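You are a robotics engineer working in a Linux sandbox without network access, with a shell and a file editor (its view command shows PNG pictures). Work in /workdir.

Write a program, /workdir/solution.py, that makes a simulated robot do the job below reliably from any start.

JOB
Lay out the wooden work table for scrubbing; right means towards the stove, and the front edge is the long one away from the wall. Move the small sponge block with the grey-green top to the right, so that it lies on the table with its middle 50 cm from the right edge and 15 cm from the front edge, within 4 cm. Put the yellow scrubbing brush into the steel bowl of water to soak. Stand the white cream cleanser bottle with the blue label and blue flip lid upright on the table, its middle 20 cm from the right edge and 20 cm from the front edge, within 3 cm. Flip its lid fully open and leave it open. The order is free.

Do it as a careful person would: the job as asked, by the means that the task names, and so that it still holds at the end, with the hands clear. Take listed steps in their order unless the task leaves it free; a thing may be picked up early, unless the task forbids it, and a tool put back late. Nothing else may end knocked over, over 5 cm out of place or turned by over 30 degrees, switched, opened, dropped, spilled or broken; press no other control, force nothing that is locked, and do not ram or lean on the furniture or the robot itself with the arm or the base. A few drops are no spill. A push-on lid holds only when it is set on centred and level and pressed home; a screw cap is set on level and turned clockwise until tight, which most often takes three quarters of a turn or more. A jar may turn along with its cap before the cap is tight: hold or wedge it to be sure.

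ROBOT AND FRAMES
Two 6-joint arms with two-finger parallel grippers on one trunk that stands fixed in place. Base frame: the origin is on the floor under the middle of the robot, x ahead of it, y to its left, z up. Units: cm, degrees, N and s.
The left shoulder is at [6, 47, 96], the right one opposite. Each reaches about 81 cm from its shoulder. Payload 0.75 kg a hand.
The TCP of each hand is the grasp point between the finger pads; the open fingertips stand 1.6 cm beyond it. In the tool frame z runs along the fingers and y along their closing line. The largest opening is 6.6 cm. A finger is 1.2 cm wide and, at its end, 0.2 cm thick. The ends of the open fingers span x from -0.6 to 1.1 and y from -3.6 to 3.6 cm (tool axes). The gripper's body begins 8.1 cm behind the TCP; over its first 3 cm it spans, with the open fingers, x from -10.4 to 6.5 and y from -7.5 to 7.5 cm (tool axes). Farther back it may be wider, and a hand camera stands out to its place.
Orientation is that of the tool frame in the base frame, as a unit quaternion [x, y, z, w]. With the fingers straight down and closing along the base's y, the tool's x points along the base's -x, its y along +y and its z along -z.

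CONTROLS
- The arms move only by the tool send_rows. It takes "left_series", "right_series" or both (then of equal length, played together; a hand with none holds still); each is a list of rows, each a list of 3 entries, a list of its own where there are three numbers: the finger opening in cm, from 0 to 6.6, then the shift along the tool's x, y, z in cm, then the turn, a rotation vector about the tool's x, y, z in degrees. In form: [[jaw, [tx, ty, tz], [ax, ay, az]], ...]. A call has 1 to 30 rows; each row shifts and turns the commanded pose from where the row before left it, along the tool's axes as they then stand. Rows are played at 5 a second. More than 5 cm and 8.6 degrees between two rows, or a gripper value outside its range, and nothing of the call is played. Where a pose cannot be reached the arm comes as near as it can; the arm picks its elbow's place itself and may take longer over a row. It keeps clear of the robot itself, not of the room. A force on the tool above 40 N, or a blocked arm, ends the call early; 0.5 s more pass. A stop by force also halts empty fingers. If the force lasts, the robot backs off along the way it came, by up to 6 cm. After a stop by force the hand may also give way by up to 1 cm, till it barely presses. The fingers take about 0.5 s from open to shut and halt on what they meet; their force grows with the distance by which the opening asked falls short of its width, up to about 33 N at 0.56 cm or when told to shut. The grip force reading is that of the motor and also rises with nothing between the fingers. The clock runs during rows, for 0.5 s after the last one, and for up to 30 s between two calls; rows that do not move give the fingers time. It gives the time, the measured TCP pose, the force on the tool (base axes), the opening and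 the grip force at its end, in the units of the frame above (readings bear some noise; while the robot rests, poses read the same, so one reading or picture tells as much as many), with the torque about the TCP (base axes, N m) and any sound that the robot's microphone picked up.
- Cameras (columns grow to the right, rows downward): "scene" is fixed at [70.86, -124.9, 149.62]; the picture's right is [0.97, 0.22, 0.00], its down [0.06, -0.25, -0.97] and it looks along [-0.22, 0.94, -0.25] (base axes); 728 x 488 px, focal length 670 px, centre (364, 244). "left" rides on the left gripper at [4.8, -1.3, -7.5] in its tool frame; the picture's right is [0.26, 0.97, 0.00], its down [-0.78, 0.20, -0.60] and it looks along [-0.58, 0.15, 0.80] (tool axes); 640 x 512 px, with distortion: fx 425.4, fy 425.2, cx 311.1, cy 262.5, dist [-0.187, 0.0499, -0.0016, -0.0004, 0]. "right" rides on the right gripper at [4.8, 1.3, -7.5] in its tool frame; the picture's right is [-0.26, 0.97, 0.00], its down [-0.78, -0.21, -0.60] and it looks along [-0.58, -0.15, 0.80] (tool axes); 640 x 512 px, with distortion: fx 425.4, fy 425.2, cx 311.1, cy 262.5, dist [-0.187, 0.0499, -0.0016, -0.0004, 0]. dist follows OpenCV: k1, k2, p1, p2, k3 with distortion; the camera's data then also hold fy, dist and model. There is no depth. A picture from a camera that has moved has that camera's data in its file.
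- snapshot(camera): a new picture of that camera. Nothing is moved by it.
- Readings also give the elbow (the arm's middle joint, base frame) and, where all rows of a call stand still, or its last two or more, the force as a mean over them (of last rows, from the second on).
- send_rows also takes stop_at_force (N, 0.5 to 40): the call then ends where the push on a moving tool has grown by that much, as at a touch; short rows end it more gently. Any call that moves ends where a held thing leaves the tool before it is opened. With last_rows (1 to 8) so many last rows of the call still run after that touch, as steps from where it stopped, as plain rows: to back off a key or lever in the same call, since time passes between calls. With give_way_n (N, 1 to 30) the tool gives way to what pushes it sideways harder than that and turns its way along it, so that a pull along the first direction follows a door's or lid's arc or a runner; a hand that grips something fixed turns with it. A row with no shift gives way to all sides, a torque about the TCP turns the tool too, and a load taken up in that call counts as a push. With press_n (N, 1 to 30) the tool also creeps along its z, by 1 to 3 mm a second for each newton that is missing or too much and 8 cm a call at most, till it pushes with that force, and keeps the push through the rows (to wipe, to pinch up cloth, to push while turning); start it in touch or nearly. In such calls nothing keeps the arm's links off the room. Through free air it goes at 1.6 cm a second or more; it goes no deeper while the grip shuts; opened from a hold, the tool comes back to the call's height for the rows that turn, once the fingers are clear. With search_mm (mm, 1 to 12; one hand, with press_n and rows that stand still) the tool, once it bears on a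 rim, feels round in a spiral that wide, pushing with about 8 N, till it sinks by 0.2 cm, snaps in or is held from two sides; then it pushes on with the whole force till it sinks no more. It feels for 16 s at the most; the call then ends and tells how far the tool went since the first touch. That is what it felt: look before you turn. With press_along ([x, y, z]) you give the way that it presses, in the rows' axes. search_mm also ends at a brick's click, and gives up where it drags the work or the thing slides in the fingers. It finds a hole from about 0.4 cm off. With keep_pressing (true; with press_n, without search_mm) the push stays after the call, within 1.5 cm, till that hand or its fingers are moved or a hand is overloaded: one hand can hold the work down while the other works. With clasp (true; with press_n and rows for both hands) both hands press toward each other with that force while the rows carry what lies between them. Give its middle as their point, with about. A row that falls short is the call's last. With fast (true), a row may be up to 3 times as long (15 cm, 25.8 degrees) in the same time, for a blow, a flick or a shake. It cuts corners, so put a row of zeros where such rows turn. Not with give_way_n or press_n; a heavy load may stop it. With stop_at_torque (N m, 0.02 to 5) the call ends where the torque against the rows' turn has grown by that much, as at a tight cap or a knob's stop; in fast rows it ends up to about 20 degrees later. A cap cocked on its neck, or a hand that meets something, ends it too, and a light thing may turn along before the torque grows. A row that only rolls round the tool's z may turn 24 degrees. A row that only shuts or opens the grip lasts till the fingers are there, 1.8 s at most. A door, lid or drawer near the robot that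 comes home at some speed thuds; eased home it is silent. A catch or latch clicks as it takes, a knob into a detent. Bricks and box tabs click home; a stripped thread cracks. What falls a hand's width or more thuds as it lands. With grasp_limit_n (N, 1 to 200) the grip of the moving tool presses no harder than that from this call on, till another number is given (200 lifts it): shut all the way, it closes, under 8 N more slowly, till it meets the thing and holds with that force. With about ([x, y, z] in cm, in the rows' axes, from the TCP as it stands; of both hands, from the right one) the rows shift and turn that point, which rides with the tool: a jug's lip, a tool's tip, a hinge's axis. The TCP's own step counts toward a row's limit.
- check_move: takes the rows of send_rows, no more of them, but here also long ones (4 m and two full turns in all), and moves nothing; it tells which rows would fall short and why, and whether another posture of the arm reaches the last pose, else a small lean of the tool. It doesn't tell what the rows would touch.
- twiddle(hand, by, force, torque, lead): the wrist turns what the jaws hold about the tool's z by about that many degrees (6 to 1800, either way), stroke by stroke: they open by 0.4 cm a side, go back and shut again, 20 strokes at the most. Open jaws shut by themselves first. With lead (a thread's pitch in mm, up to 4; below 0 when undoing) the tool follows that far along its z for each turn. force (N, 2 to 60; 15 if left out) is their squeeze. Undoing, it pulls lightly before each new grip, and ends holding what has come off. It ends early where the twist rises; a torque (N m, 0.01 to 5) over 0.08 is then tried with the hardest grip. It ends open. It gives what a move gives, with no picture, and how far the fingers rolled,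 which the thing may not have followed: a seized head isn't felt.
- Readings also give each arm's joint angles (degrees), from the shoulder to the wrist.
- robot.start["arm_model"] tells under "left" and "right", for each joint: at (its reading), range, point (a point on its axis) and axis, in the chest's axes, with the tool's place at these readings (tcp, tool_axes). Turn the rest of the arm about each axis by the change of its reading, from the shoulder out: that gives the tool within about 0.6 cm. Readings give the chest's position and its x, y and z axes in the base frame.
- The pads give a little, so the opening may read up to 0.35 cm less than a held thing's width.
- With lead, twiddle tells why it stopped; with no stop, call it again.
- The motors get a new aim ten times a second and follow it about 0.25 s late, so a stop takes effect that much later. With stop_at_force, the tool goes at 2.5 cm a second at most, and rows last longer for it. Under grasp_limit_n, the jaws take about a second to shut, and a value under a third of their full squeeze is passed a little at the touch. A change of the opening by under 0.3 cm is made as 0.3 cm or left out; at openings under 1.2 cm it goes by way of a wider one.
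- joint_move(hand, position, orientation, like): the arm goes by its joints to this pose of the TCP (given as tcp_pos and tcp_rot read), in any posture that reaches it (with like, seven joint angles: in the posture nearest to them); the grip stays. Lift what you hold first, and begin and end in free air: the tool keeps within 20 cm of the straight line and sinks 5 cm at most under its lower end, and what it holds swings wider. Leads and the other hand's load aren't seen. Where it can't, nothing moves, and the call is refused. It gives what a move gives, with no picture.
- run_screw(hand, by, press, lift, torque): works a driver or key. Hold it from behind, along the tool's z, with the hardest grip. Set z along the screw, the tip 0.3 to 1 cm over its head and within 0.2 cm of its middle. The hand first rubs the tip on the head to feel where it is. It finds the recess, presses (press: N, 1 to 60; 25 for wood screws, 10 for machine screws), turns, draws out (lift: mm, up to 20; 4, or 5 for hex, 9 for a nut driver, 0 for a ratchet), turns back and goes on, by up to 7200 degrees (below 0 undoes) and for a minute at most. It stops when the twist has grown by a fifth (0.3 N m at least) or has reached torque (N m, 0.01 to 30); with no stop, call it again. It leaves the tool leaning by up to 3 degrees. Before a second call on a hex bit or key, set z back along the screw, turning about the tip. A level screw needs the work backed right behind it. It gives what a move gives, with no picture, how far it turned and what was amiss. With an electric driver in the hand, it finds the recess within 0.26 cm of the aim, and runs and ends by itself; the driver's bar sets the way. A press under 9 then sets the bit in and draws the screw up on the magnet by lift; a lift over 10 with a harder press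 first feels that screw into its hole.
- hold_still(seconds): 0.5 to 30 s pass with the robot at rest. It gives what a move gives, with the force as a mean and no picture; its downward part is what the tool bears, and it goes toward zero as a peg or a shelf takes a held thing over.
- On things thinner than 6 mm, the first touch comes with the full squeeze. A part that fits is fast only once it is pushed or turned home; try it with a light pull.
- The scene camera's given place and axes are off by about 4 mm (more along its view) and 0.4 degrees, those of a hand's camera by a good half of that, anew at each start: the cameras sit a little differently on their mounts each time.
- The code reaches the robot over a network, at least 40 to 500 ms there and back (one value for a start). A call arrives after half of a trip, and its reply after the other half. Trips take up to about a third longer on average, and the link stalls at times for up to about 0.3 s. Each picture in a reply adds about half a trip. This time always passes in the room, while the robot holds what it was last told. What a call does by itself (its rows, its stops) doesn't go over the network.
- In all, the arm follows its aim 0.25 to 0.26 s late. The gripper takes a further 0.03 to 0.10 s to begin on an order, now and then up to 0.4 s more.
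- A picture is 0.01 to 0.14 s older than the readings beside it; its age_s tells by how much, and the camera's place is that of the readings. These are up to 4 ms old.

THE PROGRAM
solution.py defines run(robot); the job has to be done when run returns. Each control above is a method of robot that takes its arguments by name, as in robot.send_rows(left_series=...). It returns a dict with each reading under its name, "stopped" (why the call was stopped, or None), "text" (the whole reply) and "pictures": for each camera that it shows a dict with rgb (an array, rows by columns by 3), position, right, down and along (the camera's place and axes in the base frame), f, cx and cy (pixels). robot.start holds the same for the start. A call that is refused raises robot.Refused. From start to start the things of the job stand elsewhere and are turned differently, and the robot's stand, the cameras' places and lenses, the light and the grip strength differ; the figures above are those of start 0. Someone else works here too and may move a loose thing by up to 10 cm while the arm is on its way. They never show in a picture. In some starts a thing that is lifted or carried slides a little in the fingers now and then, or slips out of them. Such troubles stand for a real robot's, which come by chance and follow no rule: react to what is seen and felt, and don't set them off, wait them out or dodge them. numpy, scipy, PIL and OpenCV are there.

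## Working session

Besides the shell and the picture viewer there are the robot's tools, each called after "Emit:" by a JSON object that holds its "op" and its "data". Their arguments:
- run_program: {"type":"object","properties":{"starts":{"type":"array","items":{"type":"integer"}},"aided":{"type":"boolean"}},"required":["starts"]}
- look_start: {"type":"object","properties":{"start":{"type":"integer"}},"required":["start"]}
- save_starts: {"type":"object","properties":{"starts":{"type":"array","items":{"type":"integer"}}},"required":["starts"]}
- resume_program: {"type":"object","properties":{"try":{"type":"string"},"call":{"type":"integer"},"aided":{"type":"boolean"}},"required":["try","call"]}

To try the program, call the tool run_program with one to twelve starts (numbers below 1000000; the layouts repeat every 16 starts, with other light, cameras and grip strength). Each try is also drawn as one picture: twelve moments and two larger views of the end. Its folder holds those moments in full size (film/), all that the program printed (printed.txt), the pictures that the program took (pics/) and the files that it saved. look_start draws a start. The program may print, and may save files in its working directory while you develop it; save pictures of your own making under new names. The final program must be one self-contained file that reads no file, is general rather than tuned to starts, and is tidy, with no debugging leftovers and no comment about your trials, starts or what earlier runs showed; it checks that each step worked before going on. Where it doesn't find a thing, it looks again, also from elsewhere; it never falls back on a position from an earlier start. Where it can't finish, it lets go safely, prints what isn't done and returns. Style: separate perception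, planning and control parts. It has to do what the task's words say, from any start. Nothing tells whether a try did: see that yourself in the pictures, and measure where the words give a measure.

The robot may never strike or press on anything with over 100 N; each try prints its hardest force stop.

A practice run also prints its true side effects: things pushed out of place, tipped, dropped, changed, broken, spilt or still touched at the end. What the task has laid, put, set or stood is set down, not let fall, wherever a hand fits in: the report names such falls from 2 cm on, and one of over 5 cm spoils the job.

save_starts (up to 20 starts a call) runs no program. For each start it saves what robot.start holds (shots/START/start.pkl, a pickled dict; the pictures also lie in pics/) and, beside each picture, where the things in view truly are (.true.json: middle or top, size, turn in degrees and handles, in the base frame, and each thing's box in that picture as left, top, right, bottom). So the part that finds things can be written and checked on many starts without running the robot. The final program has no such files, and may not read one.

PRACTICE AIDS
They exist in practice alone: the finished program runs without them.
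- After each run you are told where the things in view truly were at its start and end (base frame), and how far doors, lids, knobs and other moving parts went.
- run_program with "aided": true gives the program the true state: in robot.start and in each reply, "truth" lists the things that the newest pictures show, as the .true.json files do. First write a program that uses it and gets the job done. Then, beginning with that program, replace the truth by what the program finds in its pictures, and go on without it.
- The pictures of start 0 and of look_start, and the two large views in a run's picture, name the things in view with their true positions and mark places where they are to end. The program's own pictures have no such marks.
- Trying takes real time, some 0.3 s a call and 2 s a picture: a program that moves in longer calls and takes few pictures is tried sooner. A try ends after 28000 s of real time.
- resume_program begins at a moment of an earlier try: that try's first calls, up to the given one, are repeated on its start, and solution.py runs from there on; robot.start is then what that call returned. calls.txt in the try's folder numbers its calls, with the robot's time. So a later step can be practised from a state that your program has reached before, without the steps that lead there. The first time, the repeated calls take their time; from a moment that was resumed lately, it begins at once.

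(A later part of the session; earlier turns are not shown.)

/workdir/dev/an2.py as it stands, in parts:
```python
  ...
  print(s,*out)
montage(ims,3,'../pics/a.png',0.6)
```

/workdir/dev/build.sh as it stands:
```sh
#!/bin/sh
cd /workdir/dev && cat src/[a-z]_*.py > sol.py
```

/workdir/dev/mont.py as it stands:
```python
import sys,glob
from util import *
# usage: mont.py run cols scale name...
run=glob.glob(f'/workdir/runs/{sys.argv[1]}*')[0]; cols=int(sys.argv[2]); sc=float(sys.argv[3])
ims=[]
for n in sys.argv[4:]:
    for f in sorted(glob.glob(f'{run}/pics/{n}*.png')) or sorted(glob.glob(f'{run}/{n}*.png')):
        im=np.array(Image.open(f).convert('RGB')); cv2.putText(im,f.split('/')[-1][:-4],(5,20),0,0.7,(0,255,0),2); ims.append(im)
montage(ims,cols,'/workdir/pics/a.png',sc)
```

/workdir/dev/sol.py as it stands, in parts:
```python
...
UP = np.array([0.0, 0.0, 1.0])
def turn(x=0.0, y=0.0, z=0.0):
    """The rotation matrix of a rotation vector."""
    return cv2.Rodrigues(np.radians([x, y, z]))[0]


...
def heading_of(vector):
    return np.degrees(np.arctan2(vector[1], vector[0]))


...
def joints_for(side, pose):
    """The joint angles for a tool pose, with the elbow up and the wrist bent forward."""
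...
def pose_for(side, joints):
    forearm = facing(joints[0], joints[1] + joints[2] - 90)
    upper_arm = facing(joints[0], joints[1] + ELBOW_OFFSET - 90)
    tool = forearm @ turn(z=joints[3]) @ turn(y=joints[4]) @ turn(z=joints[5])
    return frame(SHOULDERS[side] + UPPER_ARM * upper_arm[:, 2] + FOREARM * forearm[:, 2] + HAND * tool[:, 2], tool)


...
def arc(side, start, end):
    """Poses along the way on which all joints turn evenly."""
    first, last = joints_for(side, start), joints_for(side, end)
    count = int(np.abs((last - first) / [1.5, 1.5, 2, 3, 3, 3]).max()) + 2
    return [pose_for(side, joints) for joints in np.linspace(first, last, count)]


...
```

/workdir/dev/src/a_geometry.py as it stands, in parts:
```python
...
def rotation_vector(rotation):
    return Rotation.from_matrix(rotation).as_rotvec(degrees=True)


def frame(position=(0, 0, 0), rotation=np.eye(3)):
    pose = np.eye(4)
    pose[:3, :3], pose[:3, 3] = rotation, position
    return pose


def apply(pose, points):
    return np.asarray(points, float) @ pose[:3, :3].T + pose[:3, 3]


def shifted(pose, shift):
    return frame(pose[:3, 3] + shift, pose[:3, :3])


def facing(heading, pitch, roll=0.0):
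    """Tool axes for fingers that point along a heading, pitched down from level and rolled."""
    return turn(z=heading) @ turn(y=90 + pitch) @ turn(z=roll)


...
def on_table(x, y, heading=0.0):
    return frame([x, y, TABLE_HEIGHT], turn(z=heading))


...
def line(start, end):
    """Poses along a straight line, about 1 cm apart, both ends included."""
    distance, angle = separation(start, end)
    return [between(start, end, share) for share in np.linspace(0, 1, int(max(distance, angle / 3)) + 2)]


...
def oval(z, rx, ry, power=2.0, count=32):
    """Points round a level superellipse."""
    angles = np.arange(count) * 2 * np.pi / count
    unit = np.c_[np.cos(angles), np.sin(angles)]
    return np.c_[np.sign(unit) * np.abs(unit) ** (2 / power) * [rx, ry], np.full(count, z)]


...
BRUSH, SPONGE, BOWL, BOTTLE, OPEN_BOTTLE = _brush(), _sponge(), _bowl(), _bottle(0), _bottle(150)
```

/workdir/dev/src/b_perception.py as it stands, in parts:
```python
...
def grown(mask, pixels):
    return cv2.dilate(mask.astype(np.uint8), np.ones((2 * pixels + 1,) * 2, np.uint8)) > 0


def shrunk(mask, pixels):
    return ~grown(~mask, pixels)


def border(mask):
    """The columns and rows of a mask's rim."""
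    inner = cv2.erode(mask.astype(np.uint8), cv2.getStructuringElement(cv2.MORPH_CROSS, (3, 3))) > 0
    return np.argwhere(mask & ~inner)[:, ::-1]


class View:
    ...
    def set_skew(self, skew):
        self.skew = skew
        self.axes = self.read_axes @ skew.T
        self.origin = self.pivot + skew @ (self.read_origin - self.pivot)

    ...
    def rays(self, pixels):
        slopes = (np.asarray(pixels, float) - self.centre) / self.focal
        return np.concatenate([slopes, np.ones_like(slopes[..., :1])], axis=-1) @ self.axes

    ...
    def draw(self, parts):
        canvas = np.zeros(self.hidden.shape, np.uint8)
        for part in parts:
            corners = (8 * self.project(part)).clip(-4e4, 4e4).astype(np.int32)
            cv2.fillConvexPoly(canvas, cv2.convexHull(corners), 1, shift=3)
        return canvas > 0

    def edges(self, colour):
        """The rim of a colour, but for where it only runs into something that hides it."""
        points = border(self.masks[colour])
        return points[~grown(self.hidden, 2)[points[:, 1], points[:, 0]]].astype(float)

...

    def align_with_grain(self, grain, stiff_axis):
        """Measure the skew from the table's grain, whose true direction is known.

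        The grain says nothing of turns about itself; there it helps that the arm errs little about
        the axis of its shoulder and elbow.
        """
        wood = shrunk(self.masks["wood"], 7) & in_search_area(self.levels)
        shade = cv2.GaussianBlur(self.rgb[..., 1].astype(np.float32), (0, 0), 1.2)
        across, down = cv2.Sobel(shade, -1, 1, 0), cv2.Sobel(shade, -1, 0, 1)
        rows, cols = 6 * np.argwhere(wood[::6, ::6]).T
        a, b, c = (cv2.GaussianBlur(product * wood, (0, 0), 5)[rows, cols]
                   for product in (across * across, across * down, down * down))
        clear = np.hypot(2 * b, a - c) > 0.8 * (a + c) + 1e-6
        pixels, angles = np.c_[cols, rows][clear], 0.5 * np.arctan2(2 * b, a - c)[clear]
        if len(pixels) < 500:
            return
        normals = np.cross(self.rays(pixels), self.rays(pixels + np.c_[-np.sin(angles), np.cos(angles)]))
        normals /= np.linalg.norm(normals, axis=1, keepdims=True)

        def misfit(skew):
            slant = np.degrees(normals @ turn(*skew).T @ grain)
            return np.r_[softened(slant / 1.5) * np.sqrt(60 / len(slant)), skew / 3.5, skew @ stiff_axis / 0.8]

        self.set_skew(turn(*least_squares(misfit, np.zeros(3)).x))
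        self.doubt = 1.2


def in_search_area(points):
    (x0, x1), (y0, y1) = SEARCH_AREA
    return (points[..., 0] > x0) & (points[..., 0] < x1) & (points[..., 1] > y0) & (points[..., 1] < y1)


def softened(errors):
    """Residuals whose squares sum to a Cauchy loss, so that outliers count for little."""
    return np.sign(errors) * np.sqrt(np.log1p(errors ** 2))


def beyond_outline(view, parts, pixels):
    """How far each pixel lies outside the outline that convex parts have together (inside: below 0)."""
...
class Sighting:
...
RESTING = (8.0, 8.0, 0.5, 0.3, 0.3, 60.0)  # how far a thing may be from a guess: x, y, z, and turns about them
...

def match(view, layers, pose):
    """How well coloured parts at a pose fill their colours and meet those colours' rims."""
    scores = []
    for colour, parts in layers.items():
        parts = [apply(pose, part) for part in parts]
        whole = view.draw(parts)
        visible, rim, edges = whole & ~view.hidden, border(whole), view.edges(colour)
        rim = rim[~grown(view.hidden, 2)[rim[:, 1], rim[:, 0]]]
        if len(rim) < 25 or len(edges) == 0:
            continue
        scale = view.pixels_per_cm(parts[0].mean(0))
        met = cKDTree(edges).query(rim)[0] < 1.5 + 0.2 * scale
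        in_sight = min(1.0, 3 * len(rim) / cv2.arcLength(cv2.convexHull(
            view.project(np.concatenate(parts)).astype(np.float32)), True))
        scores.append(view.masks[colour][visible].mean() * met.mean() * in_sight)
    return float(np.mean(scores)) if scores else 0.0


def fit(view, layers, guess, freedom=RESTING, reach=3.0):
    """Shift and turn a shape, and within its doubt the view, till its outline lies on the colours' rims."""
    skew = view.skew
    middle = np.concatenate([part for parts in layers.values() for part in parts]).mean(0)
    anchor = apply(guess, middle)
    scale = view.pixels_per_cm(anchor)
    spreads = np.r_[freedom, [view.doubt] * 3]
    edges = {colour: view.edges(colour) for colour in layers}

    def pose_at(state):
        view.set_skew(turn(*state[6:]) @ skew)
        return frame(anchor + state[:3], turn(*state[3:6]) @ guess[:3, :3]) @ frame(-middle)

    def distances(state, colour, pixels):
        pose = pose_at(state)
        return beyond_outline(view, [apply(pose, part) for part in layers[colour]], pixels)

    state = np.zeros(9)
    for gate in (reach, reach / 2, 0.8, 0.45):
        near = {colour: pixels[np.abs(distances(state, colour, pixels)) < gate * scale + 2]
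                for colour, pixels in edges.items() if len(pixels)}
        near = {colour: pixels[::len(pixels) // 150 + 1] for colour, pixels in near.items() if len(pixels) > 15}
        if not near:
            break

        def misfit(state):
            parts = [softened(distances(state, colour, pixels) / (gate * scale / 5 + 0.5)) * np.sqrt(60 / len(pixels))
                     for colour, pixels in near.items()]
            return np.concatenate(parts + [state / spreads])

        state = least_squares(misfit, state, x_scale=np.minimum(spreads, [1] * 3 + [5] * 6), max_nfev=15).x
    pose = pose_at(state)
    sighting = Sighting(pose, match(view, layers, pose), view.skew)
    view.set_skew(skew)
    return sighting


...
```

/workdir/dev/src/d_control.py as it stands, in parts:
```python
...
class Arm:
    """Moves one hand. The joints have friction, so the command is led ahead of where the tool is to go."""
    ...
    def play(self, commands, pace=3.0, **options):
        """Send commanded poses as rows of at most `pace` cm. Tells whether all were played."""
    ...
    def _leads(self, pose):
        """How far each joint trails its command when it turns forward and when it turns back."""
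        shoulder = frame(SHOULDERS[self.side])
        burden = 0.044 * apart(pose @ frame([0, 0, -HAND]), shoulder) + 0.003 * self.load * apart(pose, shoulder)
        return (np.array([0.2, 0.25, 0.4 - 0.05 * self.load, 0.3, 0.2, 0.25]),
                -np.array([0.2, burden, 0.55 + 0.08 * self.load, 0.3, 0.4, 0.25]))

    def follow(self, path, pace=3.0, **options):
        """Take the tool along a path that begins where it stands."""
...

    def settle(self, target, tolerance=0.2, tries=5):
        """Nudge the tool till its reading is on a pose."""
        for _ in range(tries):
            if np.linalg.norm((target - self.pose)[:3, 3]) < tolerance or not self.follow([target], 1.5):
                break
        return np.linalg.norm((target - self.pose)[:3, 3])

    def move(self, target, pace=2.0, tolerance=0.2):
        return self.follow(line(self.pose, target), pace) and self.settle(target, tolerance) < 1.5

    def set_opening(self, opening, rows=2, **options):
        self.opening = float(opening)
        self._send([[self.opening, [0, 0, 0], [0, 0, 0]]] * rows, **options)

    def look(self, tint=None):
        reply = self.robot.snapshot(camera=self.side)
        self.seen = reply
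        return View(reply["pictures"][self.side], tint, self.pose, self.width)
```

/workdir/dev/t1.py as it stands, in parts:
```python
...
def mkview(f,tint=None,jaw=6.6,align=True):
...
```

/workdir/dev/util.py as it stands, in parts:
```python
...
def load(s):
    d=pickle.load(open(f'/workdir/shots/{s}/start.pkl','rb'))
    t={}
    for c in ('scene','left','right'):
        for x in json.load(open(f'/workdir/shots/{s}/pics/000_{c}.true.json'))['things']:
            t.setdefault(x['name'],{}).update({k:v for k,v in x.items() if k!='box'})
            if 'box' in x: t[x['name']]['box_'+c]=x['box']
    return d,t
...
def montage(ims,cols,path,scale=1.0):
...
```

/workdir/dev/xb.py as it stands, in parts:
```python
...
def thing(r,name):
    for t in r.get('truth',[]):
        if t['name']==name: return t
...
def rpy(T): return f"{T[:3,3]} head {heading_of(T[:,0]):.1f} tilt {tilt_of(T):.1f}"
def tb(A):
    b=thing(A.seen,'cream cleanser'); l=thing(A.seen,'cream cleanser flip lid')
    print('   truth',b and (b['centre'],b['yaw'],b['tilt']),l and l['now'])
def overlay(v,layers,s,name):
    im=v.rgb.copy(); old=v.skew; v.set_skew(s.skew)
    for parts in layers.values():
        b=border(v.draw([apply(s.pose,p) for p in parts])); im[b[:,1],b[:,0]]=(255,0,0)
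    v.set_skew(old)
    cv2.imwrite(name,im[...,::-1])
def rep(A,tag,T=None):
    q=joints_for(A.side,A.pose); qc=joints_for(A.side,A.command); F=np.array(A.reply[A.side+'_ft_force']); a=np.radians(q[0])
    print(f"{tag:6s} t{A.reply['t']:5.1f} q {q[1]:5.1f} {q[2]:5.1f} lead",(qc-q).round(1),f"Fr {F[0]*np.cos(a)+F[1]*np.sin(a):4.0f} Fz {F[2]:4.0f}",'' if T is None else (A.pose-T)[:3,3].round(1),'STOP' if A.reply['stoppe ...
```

```bash
cd /workdir/dev; python3 - <<'E'
p='/workdir/dev/src/b_perception.py'; s=open(p).read()
s=s.replace('''def match(view, layers, pose):
    """How well coloured parts at a pose fill their colours and meet those colours' rims."""
    scores = []
''','''def match(view, layers, pose, covers=()):
    """How well coloured parts at a pose fill their colours and meet those colours' rims."""
    scores = []
    hidden = view.hidden | view.draw([apply(pose, part) for part in covers])
''')
s=s.replace("visible, rim, edges = whole & ~view.hidden, border(whole), view.edges(colour)\n        rim = rim[~grown(view.hidden, 2)","visible, rim, edges = whole & ~hidden, border(whole), view.edges(colour)\n        rim = rim[~grown(hidden, 2)")
s=s.replace('''def fit(view, layers, guess, freedom=RESTING, reach=3.0):
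    """Shift and turn a shape, and within its doubt the view, till its outline lies on the colours' rims."""''','''def fit(view, layers, guess, freedom=RESTING, reach=3.0, covers=()):
    """Shift and turn a shape, and within its doubt the view, till its outline lies on the colours' rims.

    `covers` are parts of the same thing that stand in front of the coloured ones.
    """''')
s=s.replace('''    def distances(state, colour, pixels):
        pose = pose_at(state)
        return beyond_outline(view, [apply(pose, part) for part in layers[colour]], pixels)
''','''    def distances(state, parts, pixels):
        pose = pose_at(state)
        return beyond_outline(view, [apply(pose, part) for part in parts], pixels)
''')
s=s.replace('''        near = {colour: pixels[np.abs(distances(state, colour, pixels)) < gate * scale + 2]
                for colour, pixels in edges.items() if len(pixels)}
''','''        near = {colour: pixels[np.abs(distances(state, layers[colour], pixels)) < gate * scale + 2]
                for colour, pixels in edges.items() if len(pixels)}
        if covers:
            near = {colour: pixels[distances(state, covers, pixels) > 0] for colour, pixels in near.items()}
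''')
s=s.replace('''            parts = [softened(distances(state, colour, pixels) / (gate * scale / 5 + 0.5)) * np.sqrt(60 / len(pixels))
                     for colour, pixels in near.items()]
            return np.concatenate(parts + [state / spreads])''','''            errors = [distances(state, layers[colour], pixels) / (gate * scale / 5 + 0.5) for colour, pixels in near.items()]
            return np.concatenate([softened(error) * np.sqrt(60 / len(error)) for error in errors] + [state / spreads])''')
s=s.replace("match(view, layers, pose), view.skew)","match(view, layers, pose, covers), view.skew)")
open(p,'w').write(s)
p='/workdir/dev/src/a_geometry.py'; s=open(p).read()
s=s.replace("LID = [","NECK = np.r_[oval(17.0, 2.2, 3.0), oval(19.2, 2.1, 2.1)]  # a little oversize\nLID = [")
open(p,'w').write(s)
p='/workdir/dev/src/d_control.py'; s=open(p).read()
s=s.replace("np.array([0.2, 0.25, 0.4 - 0.05 * self.load, 0.3, 0.2, 0.25])","np.array([0.2, 0.25 - 0.15 * self.load, 0.4 - 0.05 * self.load, 0.3, 0.2, 0.25])")
s=s.replace('''    def settle(''','''    def rest(self):
        """Ease the command to where no joint strains against its friction, so that the tool doesn't creep."""
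        self.play([pose_for(self.side, joints_for(self.side, self.pose) + np.mean(self._leads(self.pose), axis=0))])

    def settle(''')
open(p,'w').write(s)
E
./build.sh
cat > ../solution.py <<'E'
import sys; sys.path.insert(0,'/workdir/dev')
from xb import *
import pickle
def read(T,s): return frame(T[:3,3],s.skew.T@T[:3,:3])
def run(robot):
    R,L=Arm(robot,'right'),Arm(robot,'left')
    b=thing(robot.start,'cream cleanser'); O=on_table(*b['centre'][:2],0)
    G=frame([0,0,12.5],facing(88,10,180))
    pre=O@G@frame([0,0,-13])
    R.follow(arc('right',R.pose,shifted(pre,[0,0,10])),4)
    R.follow(line(R.pose,pre),2)
    v=R.look(); s=fit(v,BOTTLE.layers,O,(3,3,.5,.3,.3,5)); print(rpy(s.pose),s.score,rotation_vector(s.skew))
    R.move(read(s.pose@G@frame([0,0,-6.5]),s),2,.3); rep(R,'near')
    v=R.look(); v.set_skew(s.skew); s=fit(v,BOTTLE.layers,s.pose,(1,1,.5,.3,.3,2)); print(rpy(s.pose),s.score,rotation_vector(s.skew))
    R.move(read(s.pose@G,s),1.5,.3); rep(R,'at')
    R.set_opening(0,3); R.rest(); rep(R,'rest')
    R.look(); tb(R)
    F=frame([0,0,19.4],facing(-75,12,0))
    pre=O@F@frame([0,0,-8])
    L.follow(arc('left',L.pose,shifted(pre,[0,0,6])),4)
    L.move(pre,2,.5); rep(L,'pre')
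    s=Sighting(O,0,np.eye(3))
    for k,back in enumerate((3,0,0)):
        v=L.look(); v.set_skew(s.skew); s=fit(v,{'blue':BOTTLE.layers['blue']},s.pose,(2,2,1,2,2,3),covers=[NECK]); print(rpy(s.pose),apply(s.pose,[0,0,20]),s.score,rotation_vector(s.skew)); overlay(v,BOTTLE.layers,s,f'o{k}.png'); tb(L)
        if k<2: L.move(read(s.pose@F@frame([0,0,-back]),s),1.5,.25); rep(L,'near')
    robot.snapshot(camera='scene')
    pickle.dump(dict(s=s,L=L.command,R=R.command),open('state.pkl','wb'))
E
```

```text
(no output)
```

Emit:
{"op": "run_program", "data": {"starts": [0], "aided": true}}

```text
start 0: the program ran to its end; ended at 28 s after 21 calls; force stops 0; side effects: cream is still touched; picture: runs/009_start0/film.png
truly, at the start (base frame, cm): white scrub sponge middle [41.0, 48.5, 91.4]; work table top [61.0, 23.5, 90.0], turned -90.0 degrees; scrubbing brush middle [33.3, -7.9, 94.2], turned -24.0 degrees; steel mixing bowl middle [68.0, 26.4, 95.0], turned 91.0 degrees; cream cleanser middle [53.6, -1.7, 100.3], turned -90.0 degrees; cream cleanser flip lid middle [53.6, -1.7, 111.0], turned to -0.0 degrees (shut 0.0, open 150.0)
truly, at the end (base frame, cm): white scrub sponge middle [41.0, 48.5, 91.4]; work table top [61.0, 23.5, 90.0], turned -90.0 degrees; scrubbing brush middle [33.3, -7.9, 94.2], turned -24.0 degrees; steel mixing bowl middle [68.0, 26.4, 95.0], turned 91.0 degrees; cream cleanser middle [53.7, -1.6, 100.3], turned -90.0 degrees; cream cleanser flip lid middle [53.7, -1.5, 111.1], turned to -0.0 degrees (shut 0.0, open 150.0); blue microfiber cloth middle [67.7, -15.9, 90.6], its own corners [[61.2, -33.3, 90.3], [62.5, -33.2, 91.0], [58.1, -1.3, 90.9], [57.9, -1.2, 90.3]], 52% lying open; cooktop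 spray trigger middle [81.9, -26.2, 111.1], turned to -0.0 degrees (shut 0.0, open 24.0); kitchen cleaner spray bottle trigger middle [92.5, -3.4, 112.5], turned to -0.0 degrees (shut 0.0, open 20.0); kitchen cleaner spray bottle middle [93.0, -7.0, 103.5], turned -82.0 degrees; cooktop spray bottle middle [82.4, -30.4, 102.2], turned -84.0 degrees
truly, parts that move: cream cleanser flip lid turns from 0 (shut) to 150 (open) degrees: -0 at the start, -0 to -0 on the way, -0 at the end; kitchen cleaner spray bottle trigger turns from 0 (shut) to 20 (open) degrees: -0 at the start, -0 to -0 on the way, -0 at the end; cooktop spray trigger turns from 0 (shut) to 24 (open) degrees: -0 at the start, -0 to -0 on the way, -0 at the end
[52.84 -1.33 89.97] head 3.2 tilt 0.0 0.8731471059967852 [ 2.34  0.2  -1.86]
near   t 10.3 q  37.7  68.2 lead [ 0.1 -2.7  0.9  1.1  0.2 -0.5] Fr   14 Fz   -5  
[52.85 -1.2  89.03] head 3.0 tilt 0.0 0.9229307105108632 [ 1.46 -0.58 -1.41]
at     t 12.8 q  45.3  59.3 lead [ 0.1 -0.1 -0.1  0.9 -0.2 -0.2] Fr  -25 Fz   -0  
rest   t 15.6 q  45.5  58.5 lead [-0.  -1.1 -0.   0.2 -0.  -0. ] Fr  -18 Fz   -3  
   truth ([53.7, -1.7, 100.3], -90.0, 0) -0.0
pre    t 21.2 q  22.5  79.8 lead [ 0.2  0.1  0.5 -1.   0.1  0.5] Fr    4 Fz    7  
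[52.49 -2.66 89.4 ] head -0.7 tilt 1.2 [ 52.87  -2.48 109.39] 0.9691509691509691 [ 0.58 -3.49  1.34]
   truth ([53.7, -1.6, 100.3], -90.0, 0) -0.0
near   t 24.4 q  31.4  67.9 lead [ 0.3  0.2 -0.9 -0.6  0.3 -0.4] Fr  -23 Fz   -3  
[52.63 -2.65 89.63] head -0.3 tilt 1.3 [ 53.1   -2.64 109.63] 0.9780717020536025 [-0.86 -4.25  0.78]
   truth ([53.7, -1.6, 100.3], -90.0, 1) -0.0
near   t 27.1 q  36.9  57.7 lead [ 0.3 -0.2 -0.9 -1.2  0.3  0.3] Fr  -21 Fz   -5  
[53.18 -3.06 89.92] head -0.2 tilt 0.9 [ 53.46  -2.89 109.92] 0.932193323018247 [ 0.54 -2.54  0.56]
   truth ([53.7, -1.6, 100.3], -90.0, 1) -0.0
```

```bash
cd /workdir/dev; python3 mont.py 009_start0 2 0.8 o0 o1 o2 03*scene; tail -2 ../runs/009_start0/calls.txt
```

```text
20 27.3 s snapshot
21 28.0 s snapshot
```

View /workdir/pics/a.png

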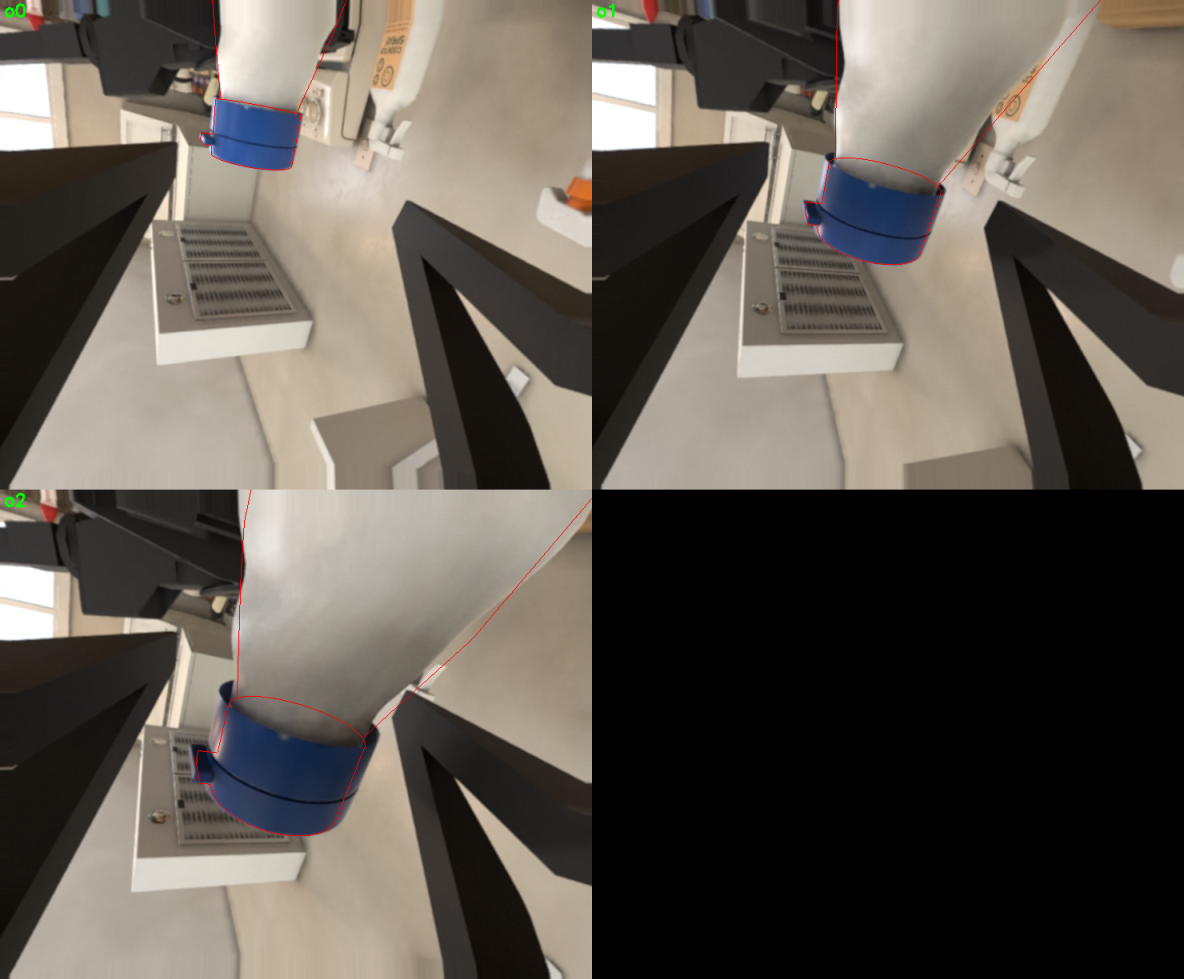

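```bash
cd /workdir/dev; cat > ../solution.py <<'E'
import sys; sys.path.insert(0,'/workdir/dev')
from xb import *
import pickle
def run(robot):
    r=robot.hold_still(seconds=0.5); robot.start.update(r)
    R,L=Arm(robot,'right'),Arm(robot,'left')
    st=pickle.load(open('/workdir/runs/009_start0/state.pkl','rb')); L.command,R.command=st['L'],st['R']; R.opening=0
    T=L.pose; side=T[:3,1]*[1,1,0]; fw=T[:3,2]*[1,1,0]
    def to(s,z,tag):
        G=shifted(T,side*s+UP*z+fw*0.0); L.follow(line(L.pose,G),0.7); rep(L,tag,G); L.look(); tb(L)
    to(1.7,0,'touch')
    for z in (1,2,3,4): to(1.8,z,f'up{z}')
    for s,z in ((3,3.5),(4.5,3.5),(6,3.5),(7.5,3.5),(8,2.5),(8,1.8),(8,5)): to(s,z,f'{s},{z}')
    robot.snapshot(camera='scene')
E
```

```text
(no output)
```

Emit:
{"op": "resume_program", "data": {"try": "009_start0", "call": 21, "aided": true}}

```text
start 0: the program ran to its end; ended at 55 s after 26 calls; force stops 0; side effects: cream is still touched; cream lid is still touched; picture: runs/010_start0/film.png
truly, at the start (base frame, cm): white scrub sponge middle [41.0, 48.5, 91.4]; work table top [61.0, 23.5, 90.0], turned -90.0 degrees; scrubbing brush middle [33.3, -7.9, 94.2], turned -24.0 degrees; steel mixing bowl middle [68.0, 26.4, 95.0], turned 91.0 degrees; cream cleanser middle [53.6, -1.7, 100.3], turned -90.0 degrees; cream cleanser flip lid middle [53.6, -1.7, 111.0], turned to -0.0 degrees (shut 0.0, open 150.0)
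truly, at the end (base frame, cm): white scrub sponge middle [41.0, 48.5, 91.4]; work table top [61.0, 23.5, 90.0], turned -90.0 degrees; scrubbing brush middle [33.3, -7.9, 94.2], turned -24.0 degrees; steel mixing bowl middle [68.0, 26.4, 95.0], turned 91.0 degrees; cream cleanser middle [53.8, -1.6, 100.3], turned -90.0 degrees; cream cleanser flip lid middle [57.8, -1.6, 111.3], turned to 150.0 degrees (shut 0.0, open 150.0); blue microfiber cloth middle [67.7, -15.9, 90.6], its own corners [[61.2, -33.3, 90.3], [62.5, -33.2, 91.0], [58.1, -1.3, 90.9], [57.9, -1.2, 90.3]], 52% lying open; kitchen cleaner spray bottle trigger middle [92.5, -3.4, 112.5], turned to -0.0 degrees (shut 0.0, open 20.0); cooktop spray trigger middle [81.9, -26.2, 111.1], turned to -0.0 degrees (shut 0.0, open 24.0); kitchen cleaner spray bottle middle [93.0, -7.0, 103.5], turned -82.0 degrees; cooktop spray bottle middle [82.4, -30.4, 102.2], turned -84.0 degrees
truly, parts that move: cream cleanser flip lid turns from 0 (shut) to 150 (open) degrees: -0 at the start, -0 to 150 on the way, 150 at the end; kitchen cleaner spray bottle trigger turns from 0 (shut) to 20 (open) degrees: -0 at the start, -0 to -0 on the way, -0 at the end; cooktop spray trigger turns from 0 (shut) to 24 (open) degrees: -0 at the start, -0 to -0 on the way, -0 at the end
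touch  t 30.8 q  40.3  51.9 lead [ 0.5  0.1 -0.6 -0.8 -0.1  0.2] Fr  -30 Fz   -4 [-0.2 -0.2 -0.5] 
   truth ([53.7, -1.6, 100.3], -90.0, 1) -0.0
up1    t 32.6 q  40.4  50.6 lead [ 0.7 -0.6 -1.5 -0.9 -0.  -0.7] Fr  -30 Fz  -11 [-0.3 -0.1 -1.3] 
   truth ([53.8, -1.7, 100.3], -90.0, 1) 0.7
up2    t 34.7 q  40.6  46.3 lead [ 0.4 -2.2 -0.2 -1.2 -0.1  0.8] Fr   -7 Fz   -7 [0.5 0.3 0.2] 
   truth ([53.8, -1.7, 100.3], -90.0, 1) 35.2
up3    t 36.4 q  40.6  45.0 lead [-0.  -2.5 -0.1 -0.5  0.2 -0.1] Fr   -5 Fz   -8 [-0.  -0.1 -0. ] 
   truth ([53.8, -1.7, 100.3], -90.0, 1) 37.7
up4    t 37.9 q  41.0  41.4 lead [ 0.2 -1.6  1.  -1.1 -0.7  0.8] Fr  -23 Fz   -8 [-0.   0.   0.5] 
   truth ([53.8, -1.6, 100.3], -90.0, 1) 37.7
3,3.5  t 39.8 q  43.6  38.6 lead [ 0.6  0.2 -0.3 -1.1 -0.2  0.4] Fr  -31 Fz   -6 [-0.4 -0.4  0.1] 
   truth ([53.8, -1.7, 100.3], -90.0, 1) 41.0
4.5,3.5 t 41.7 q  49.0  28.9 lead [ 0.3 -0.4  0.4 -0.9 -0.4  0.5] Fr  -32 Fz   -7 [ 0.4  0.3 -0.4] 
   truth ([53.8, -1.7, 100.3], -90.0, 1) 79.3
6,3.5  t 43.2 q  56.1  17.5 lead [ 0.3  1.5 -5.6  1.2  1.7 -2.8] Fr    8 Fz   -0 [ 0.1 -0.  -1.8] 
   truth ([53.8, -1.7, 100.3], -90.0, 1) 112.1
7.5,3.5 t 46.3 q  51.7  13.7 lead [ 0.4 -1.6  3.2 -1.8 -0.9  1.9] Fr   -5 Fz    3 [-2.8  1.3  6.2] 
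   truth ([53.8, -1.6, 100.3], -90.0, 1) 150.0
8,2.5  t 49.8 q  58.1  16.3 lead [ 0.2  0.9 -4.4  1.2  1.4 -3. ] Fr   -3 Fz   -3 [-0.3  0.6 -1.9] 
   truth ([53.8, -1.6, 100.3], -90.0, 1) 150.0
8,1.8  t 52.5 q  53.0  17.0 lead [-0.   0.6 -1.2 -0.6  0.2 -0.2] Fr   -8 Fz    3 [-2.2  0.9  4.6] 
   truth ([53.8, -1.6, 100.3], -90.0, 1) 150.0
8,5    t 54.5 q  56.2  18.6 lead [ 0.2  0.3 -6.   0.5  1.7 -2.5] Fr   17 Fz   -3 [-1.   0.7 -4.3] 
   truth ([53.8, -1.6, 100.3], -90.0, 1) 150.0
```

```bash
cd /workdir/dev; ls ../runs/010_start0/pics | grep png | tr '\n' ' '; python3 mont.py 010_start0 3 0.75 003_left 007_left 013_left 017_left 019_left 023_left
```

```text
026_scene.png 029_left.png 031_left.png 034_left.png 036_left.png 038_left.png 041_left.png 043_left.png 045_left.png 048_left.png 050_left.png 053_left.png 055_left.png 056_scene.png Traceback (most recent call last):
  File "/workdir/dev/mont.py", line 9, in <module>
    montage(ims,cols,'/workdir/pics/a.png',sc)
    ~~~~~~~^^^^^^^^^^^^^^^^^^^^^^^^^^^^^^^^^^^
  File "/workdir/dev/util.py", line 22, in montage
    h=max(i.shape[0] for i in ims); w=max(i.shape[1] for i in ims)
ValueError: max() iterable argument is empty
```

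View /workdir/pics/a.png

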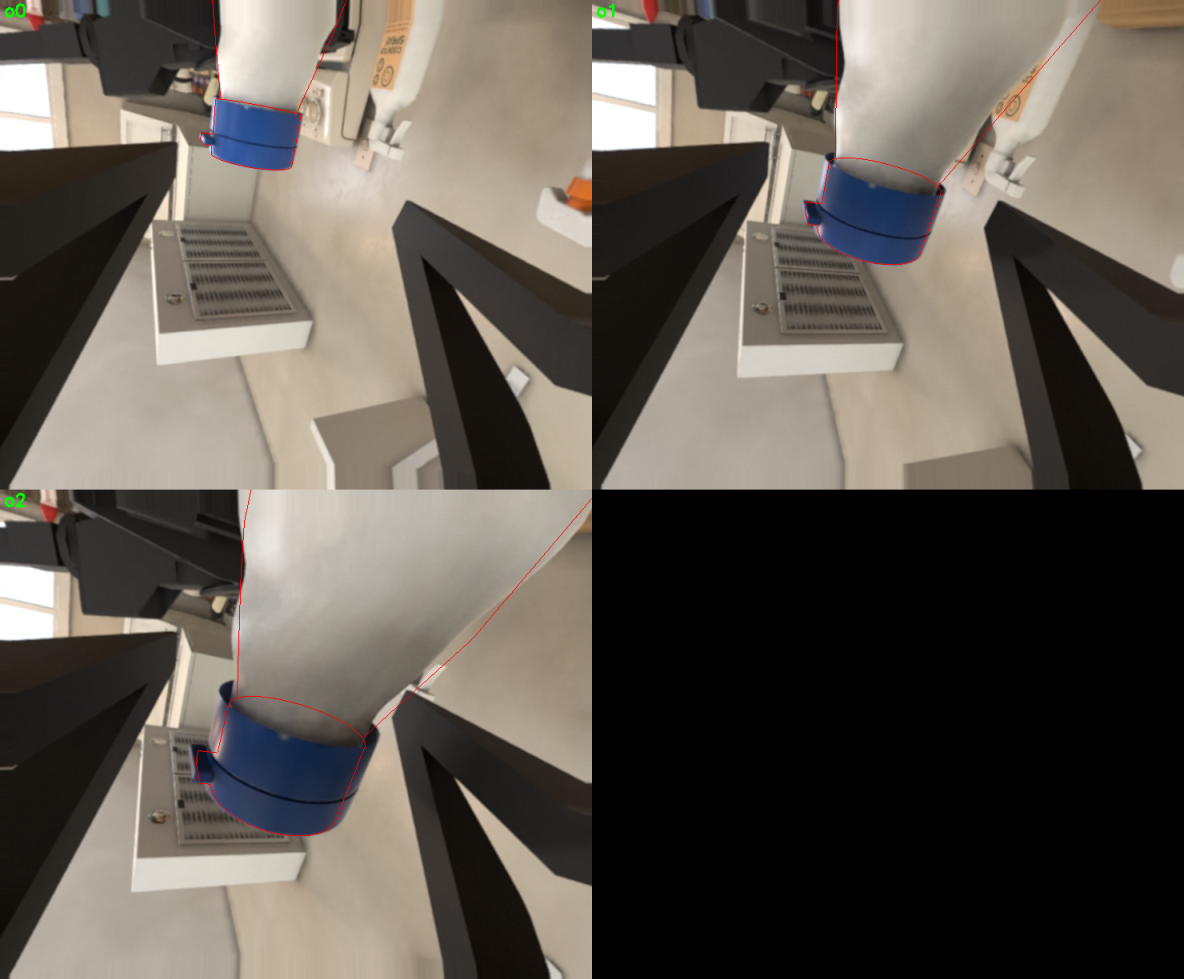

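```bash
cd /workdir/dev; python3 mont.py 010_start0 3 0.7 029_left 034_left 041_left 045_left 048_left 056_scene
```

```text
(no output)
```

View /workdir/pics/a.png

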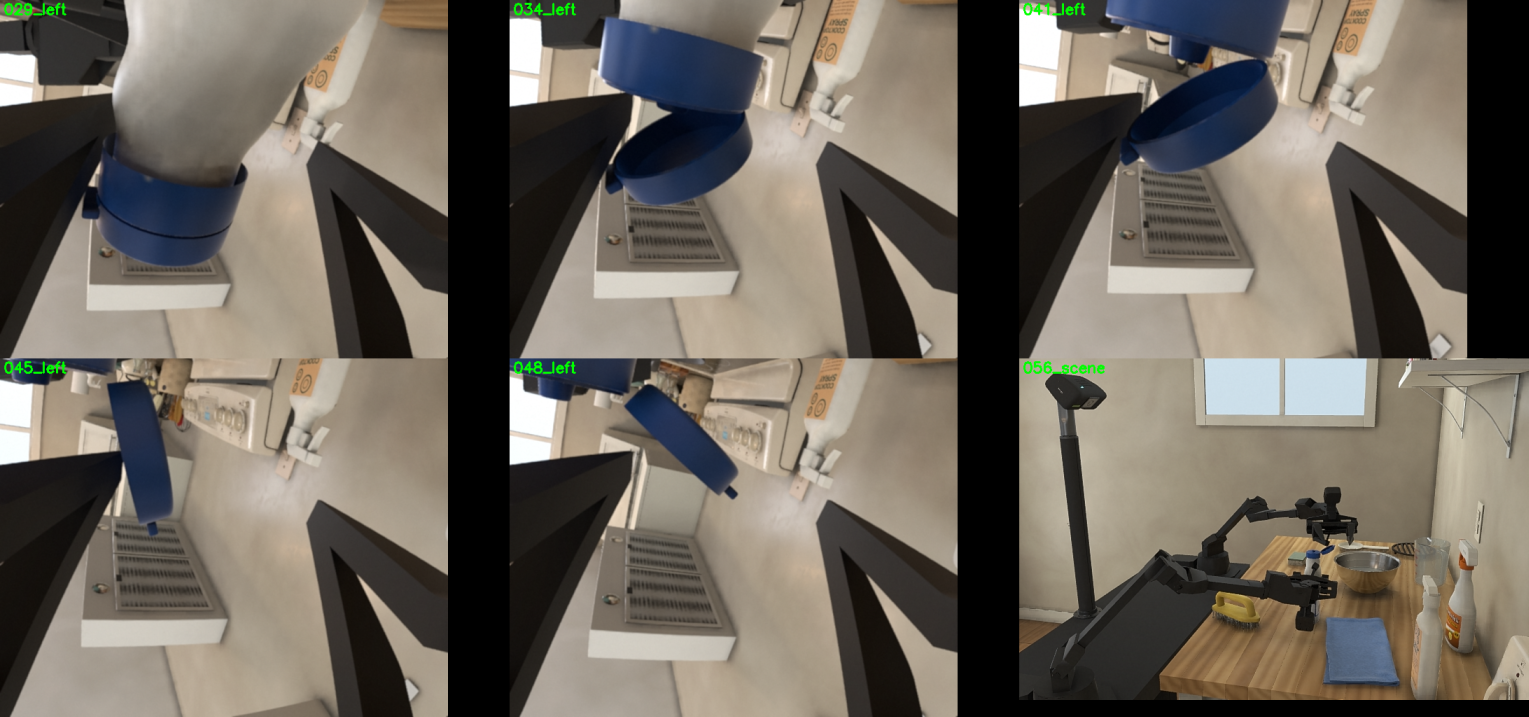

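```bash
cd /workdir/dev; python3 - <<'E'
from t1 import *
ims=[]
for s in (0,3,6,15,10,11):
    v=mkview(sorted(glob.glob(f'../runs/004_start{s}/pics/*_right.png'))[4],align=False)
    im=v.rgb.copy(); b=v.edges('wood').astype(int); im[b[:,1],b[:,0]]=(255,0,0); ims.append(im)
montage(ims,3,'../pics/a.png',0.65)
E
```

```text
(no output)
```

View /workdir/pics/a.png

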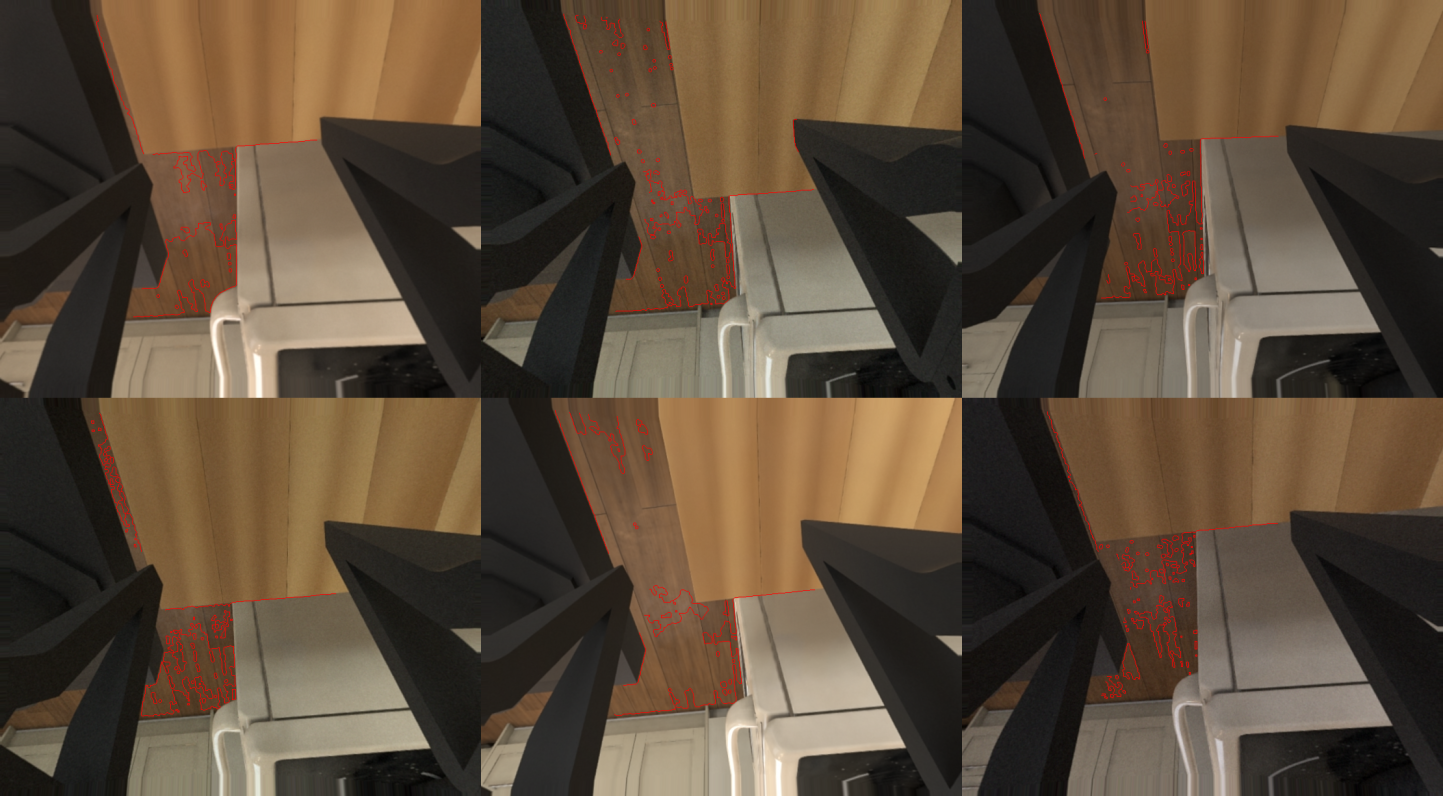

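```bash
cd /workdir/dev; python3 - <<'E'
p='/workdir/dev/src/b_perception.py'; s=open(p).read()
old=s[s.index('    def align_with_grain('):s.index('def in_search_area')]
new='''    def _streaks(self):
        """For each streak of the table's grain, the normal of the plane through it and the camera."""
        wood = shrunk(self.masks["wood"], 7) & in_search_area(self.levels)
        shade = cv2.GaussianBlur(self.rgb[..., 1].astype(np.float32), (0, 0), 1.2)
        across, down = cv2.Sobel(shade, -1, 1, 0), cv2.Sobel(shade, -1, 0, 1)
        rows, cols = 6 * np.argwhere(wood[::6, ::6]).T
        a, b, c = (cv2.GaussianBlur(product * wood, (0, 0), 5)[rows, cols]
                   for product in (across * across, across * down, down * down))
        clear = np.hypot(2 * b, a - c) > 0.8 * (a + c) + 1e-6
        pixels, angles = np.c_[cols, rows][clear], 0.5 * np.arctan2(2 * b, a - c)[clear]
        normals = np.cross(self.rays(pixels), self.rays(pixels + np.c_[-np.sin(angles), np.cos(angles)]))
        return normals / np.linalg.norm(normals, axis=1, keepdims=True)

    def grain(self):
        """The level direction that the table's grain runs in."""
        normals = self._streaks()
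        directions = np.array([turn(z=heading)[:, 0] for heading in np.arange(45, 135, 0.1)])
        return directions[(softened(np.degrees(normals @ directions.T) / 1.5) ** 2).sum(0).argmin()]

    def align_with_grain(self, grain, stiff_axis):
        """Measure the skew from the table's grain, whose true direction is known.

        The grain says nothing of turns about itself; there it helps that the arm errs little about
        the axis of its shoulder and elbow.
        """
        normals = self._streaks()
        if len(normals) < 500:
            return

        def misfit(skew):
            slant = np.degrees(normals @ turn(*skew).T @ grain)
            return np.r_[softened(slant / 1.5) * np.sqrt(60 / len(slant)), skew / 3.5, skew @ stiff_axis / 0.8]

        self.set_skew(turn(*least_squares(misfit, np.zeros(3)).x))
        self.doubt = 1.2


'''
open(p,'w').write(s.replace(old,new))
E
./build.sh; python3 - <<'E'
from t1 import *
for s in range(16):
    v=mkview(f'../shots/{s}/pics/000_scene.png'); print(s,v.origin,len(v._streaks()),round(heading_of(v.grain()),1))
E
```

```text
0 [  70.9 -124.9  149.6] 645 88.1
1 [ 48.7  97.4 129.9] 1380 87.8
2 [ 42.1 -93.5 142.3] 660 88.2
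3 [ 46.8 -96.  132.7] 736 88.3
4 [ 56.4 -92.3 137.1] 712 88.0
5 [ 47.1 -91.3 149.2] 1270 88.1
6 [ 82.9 -81.9 153.8] 915 88.5
7 [ 67.5 121.4 165.6] 1281 87.6
8 [ -8.2  82.8 135.2] 1525 87.2
9 [ 58.   92.6 144.5] 1318 87.7
10 [ 85.2 -84.6 131. ] 570 87.6
11 [ 60.6 -88.3 149.8] 1134 87.4
12 [ 69.7 -86.9 148.3] 1226 88.5
13 [ 70.   92.9 141.3] 1464 87.6
14 [ 79.   89.4 129.7] 1308 87.7
15 [ 86.3 -87.5 130.1] 541 87.4
```

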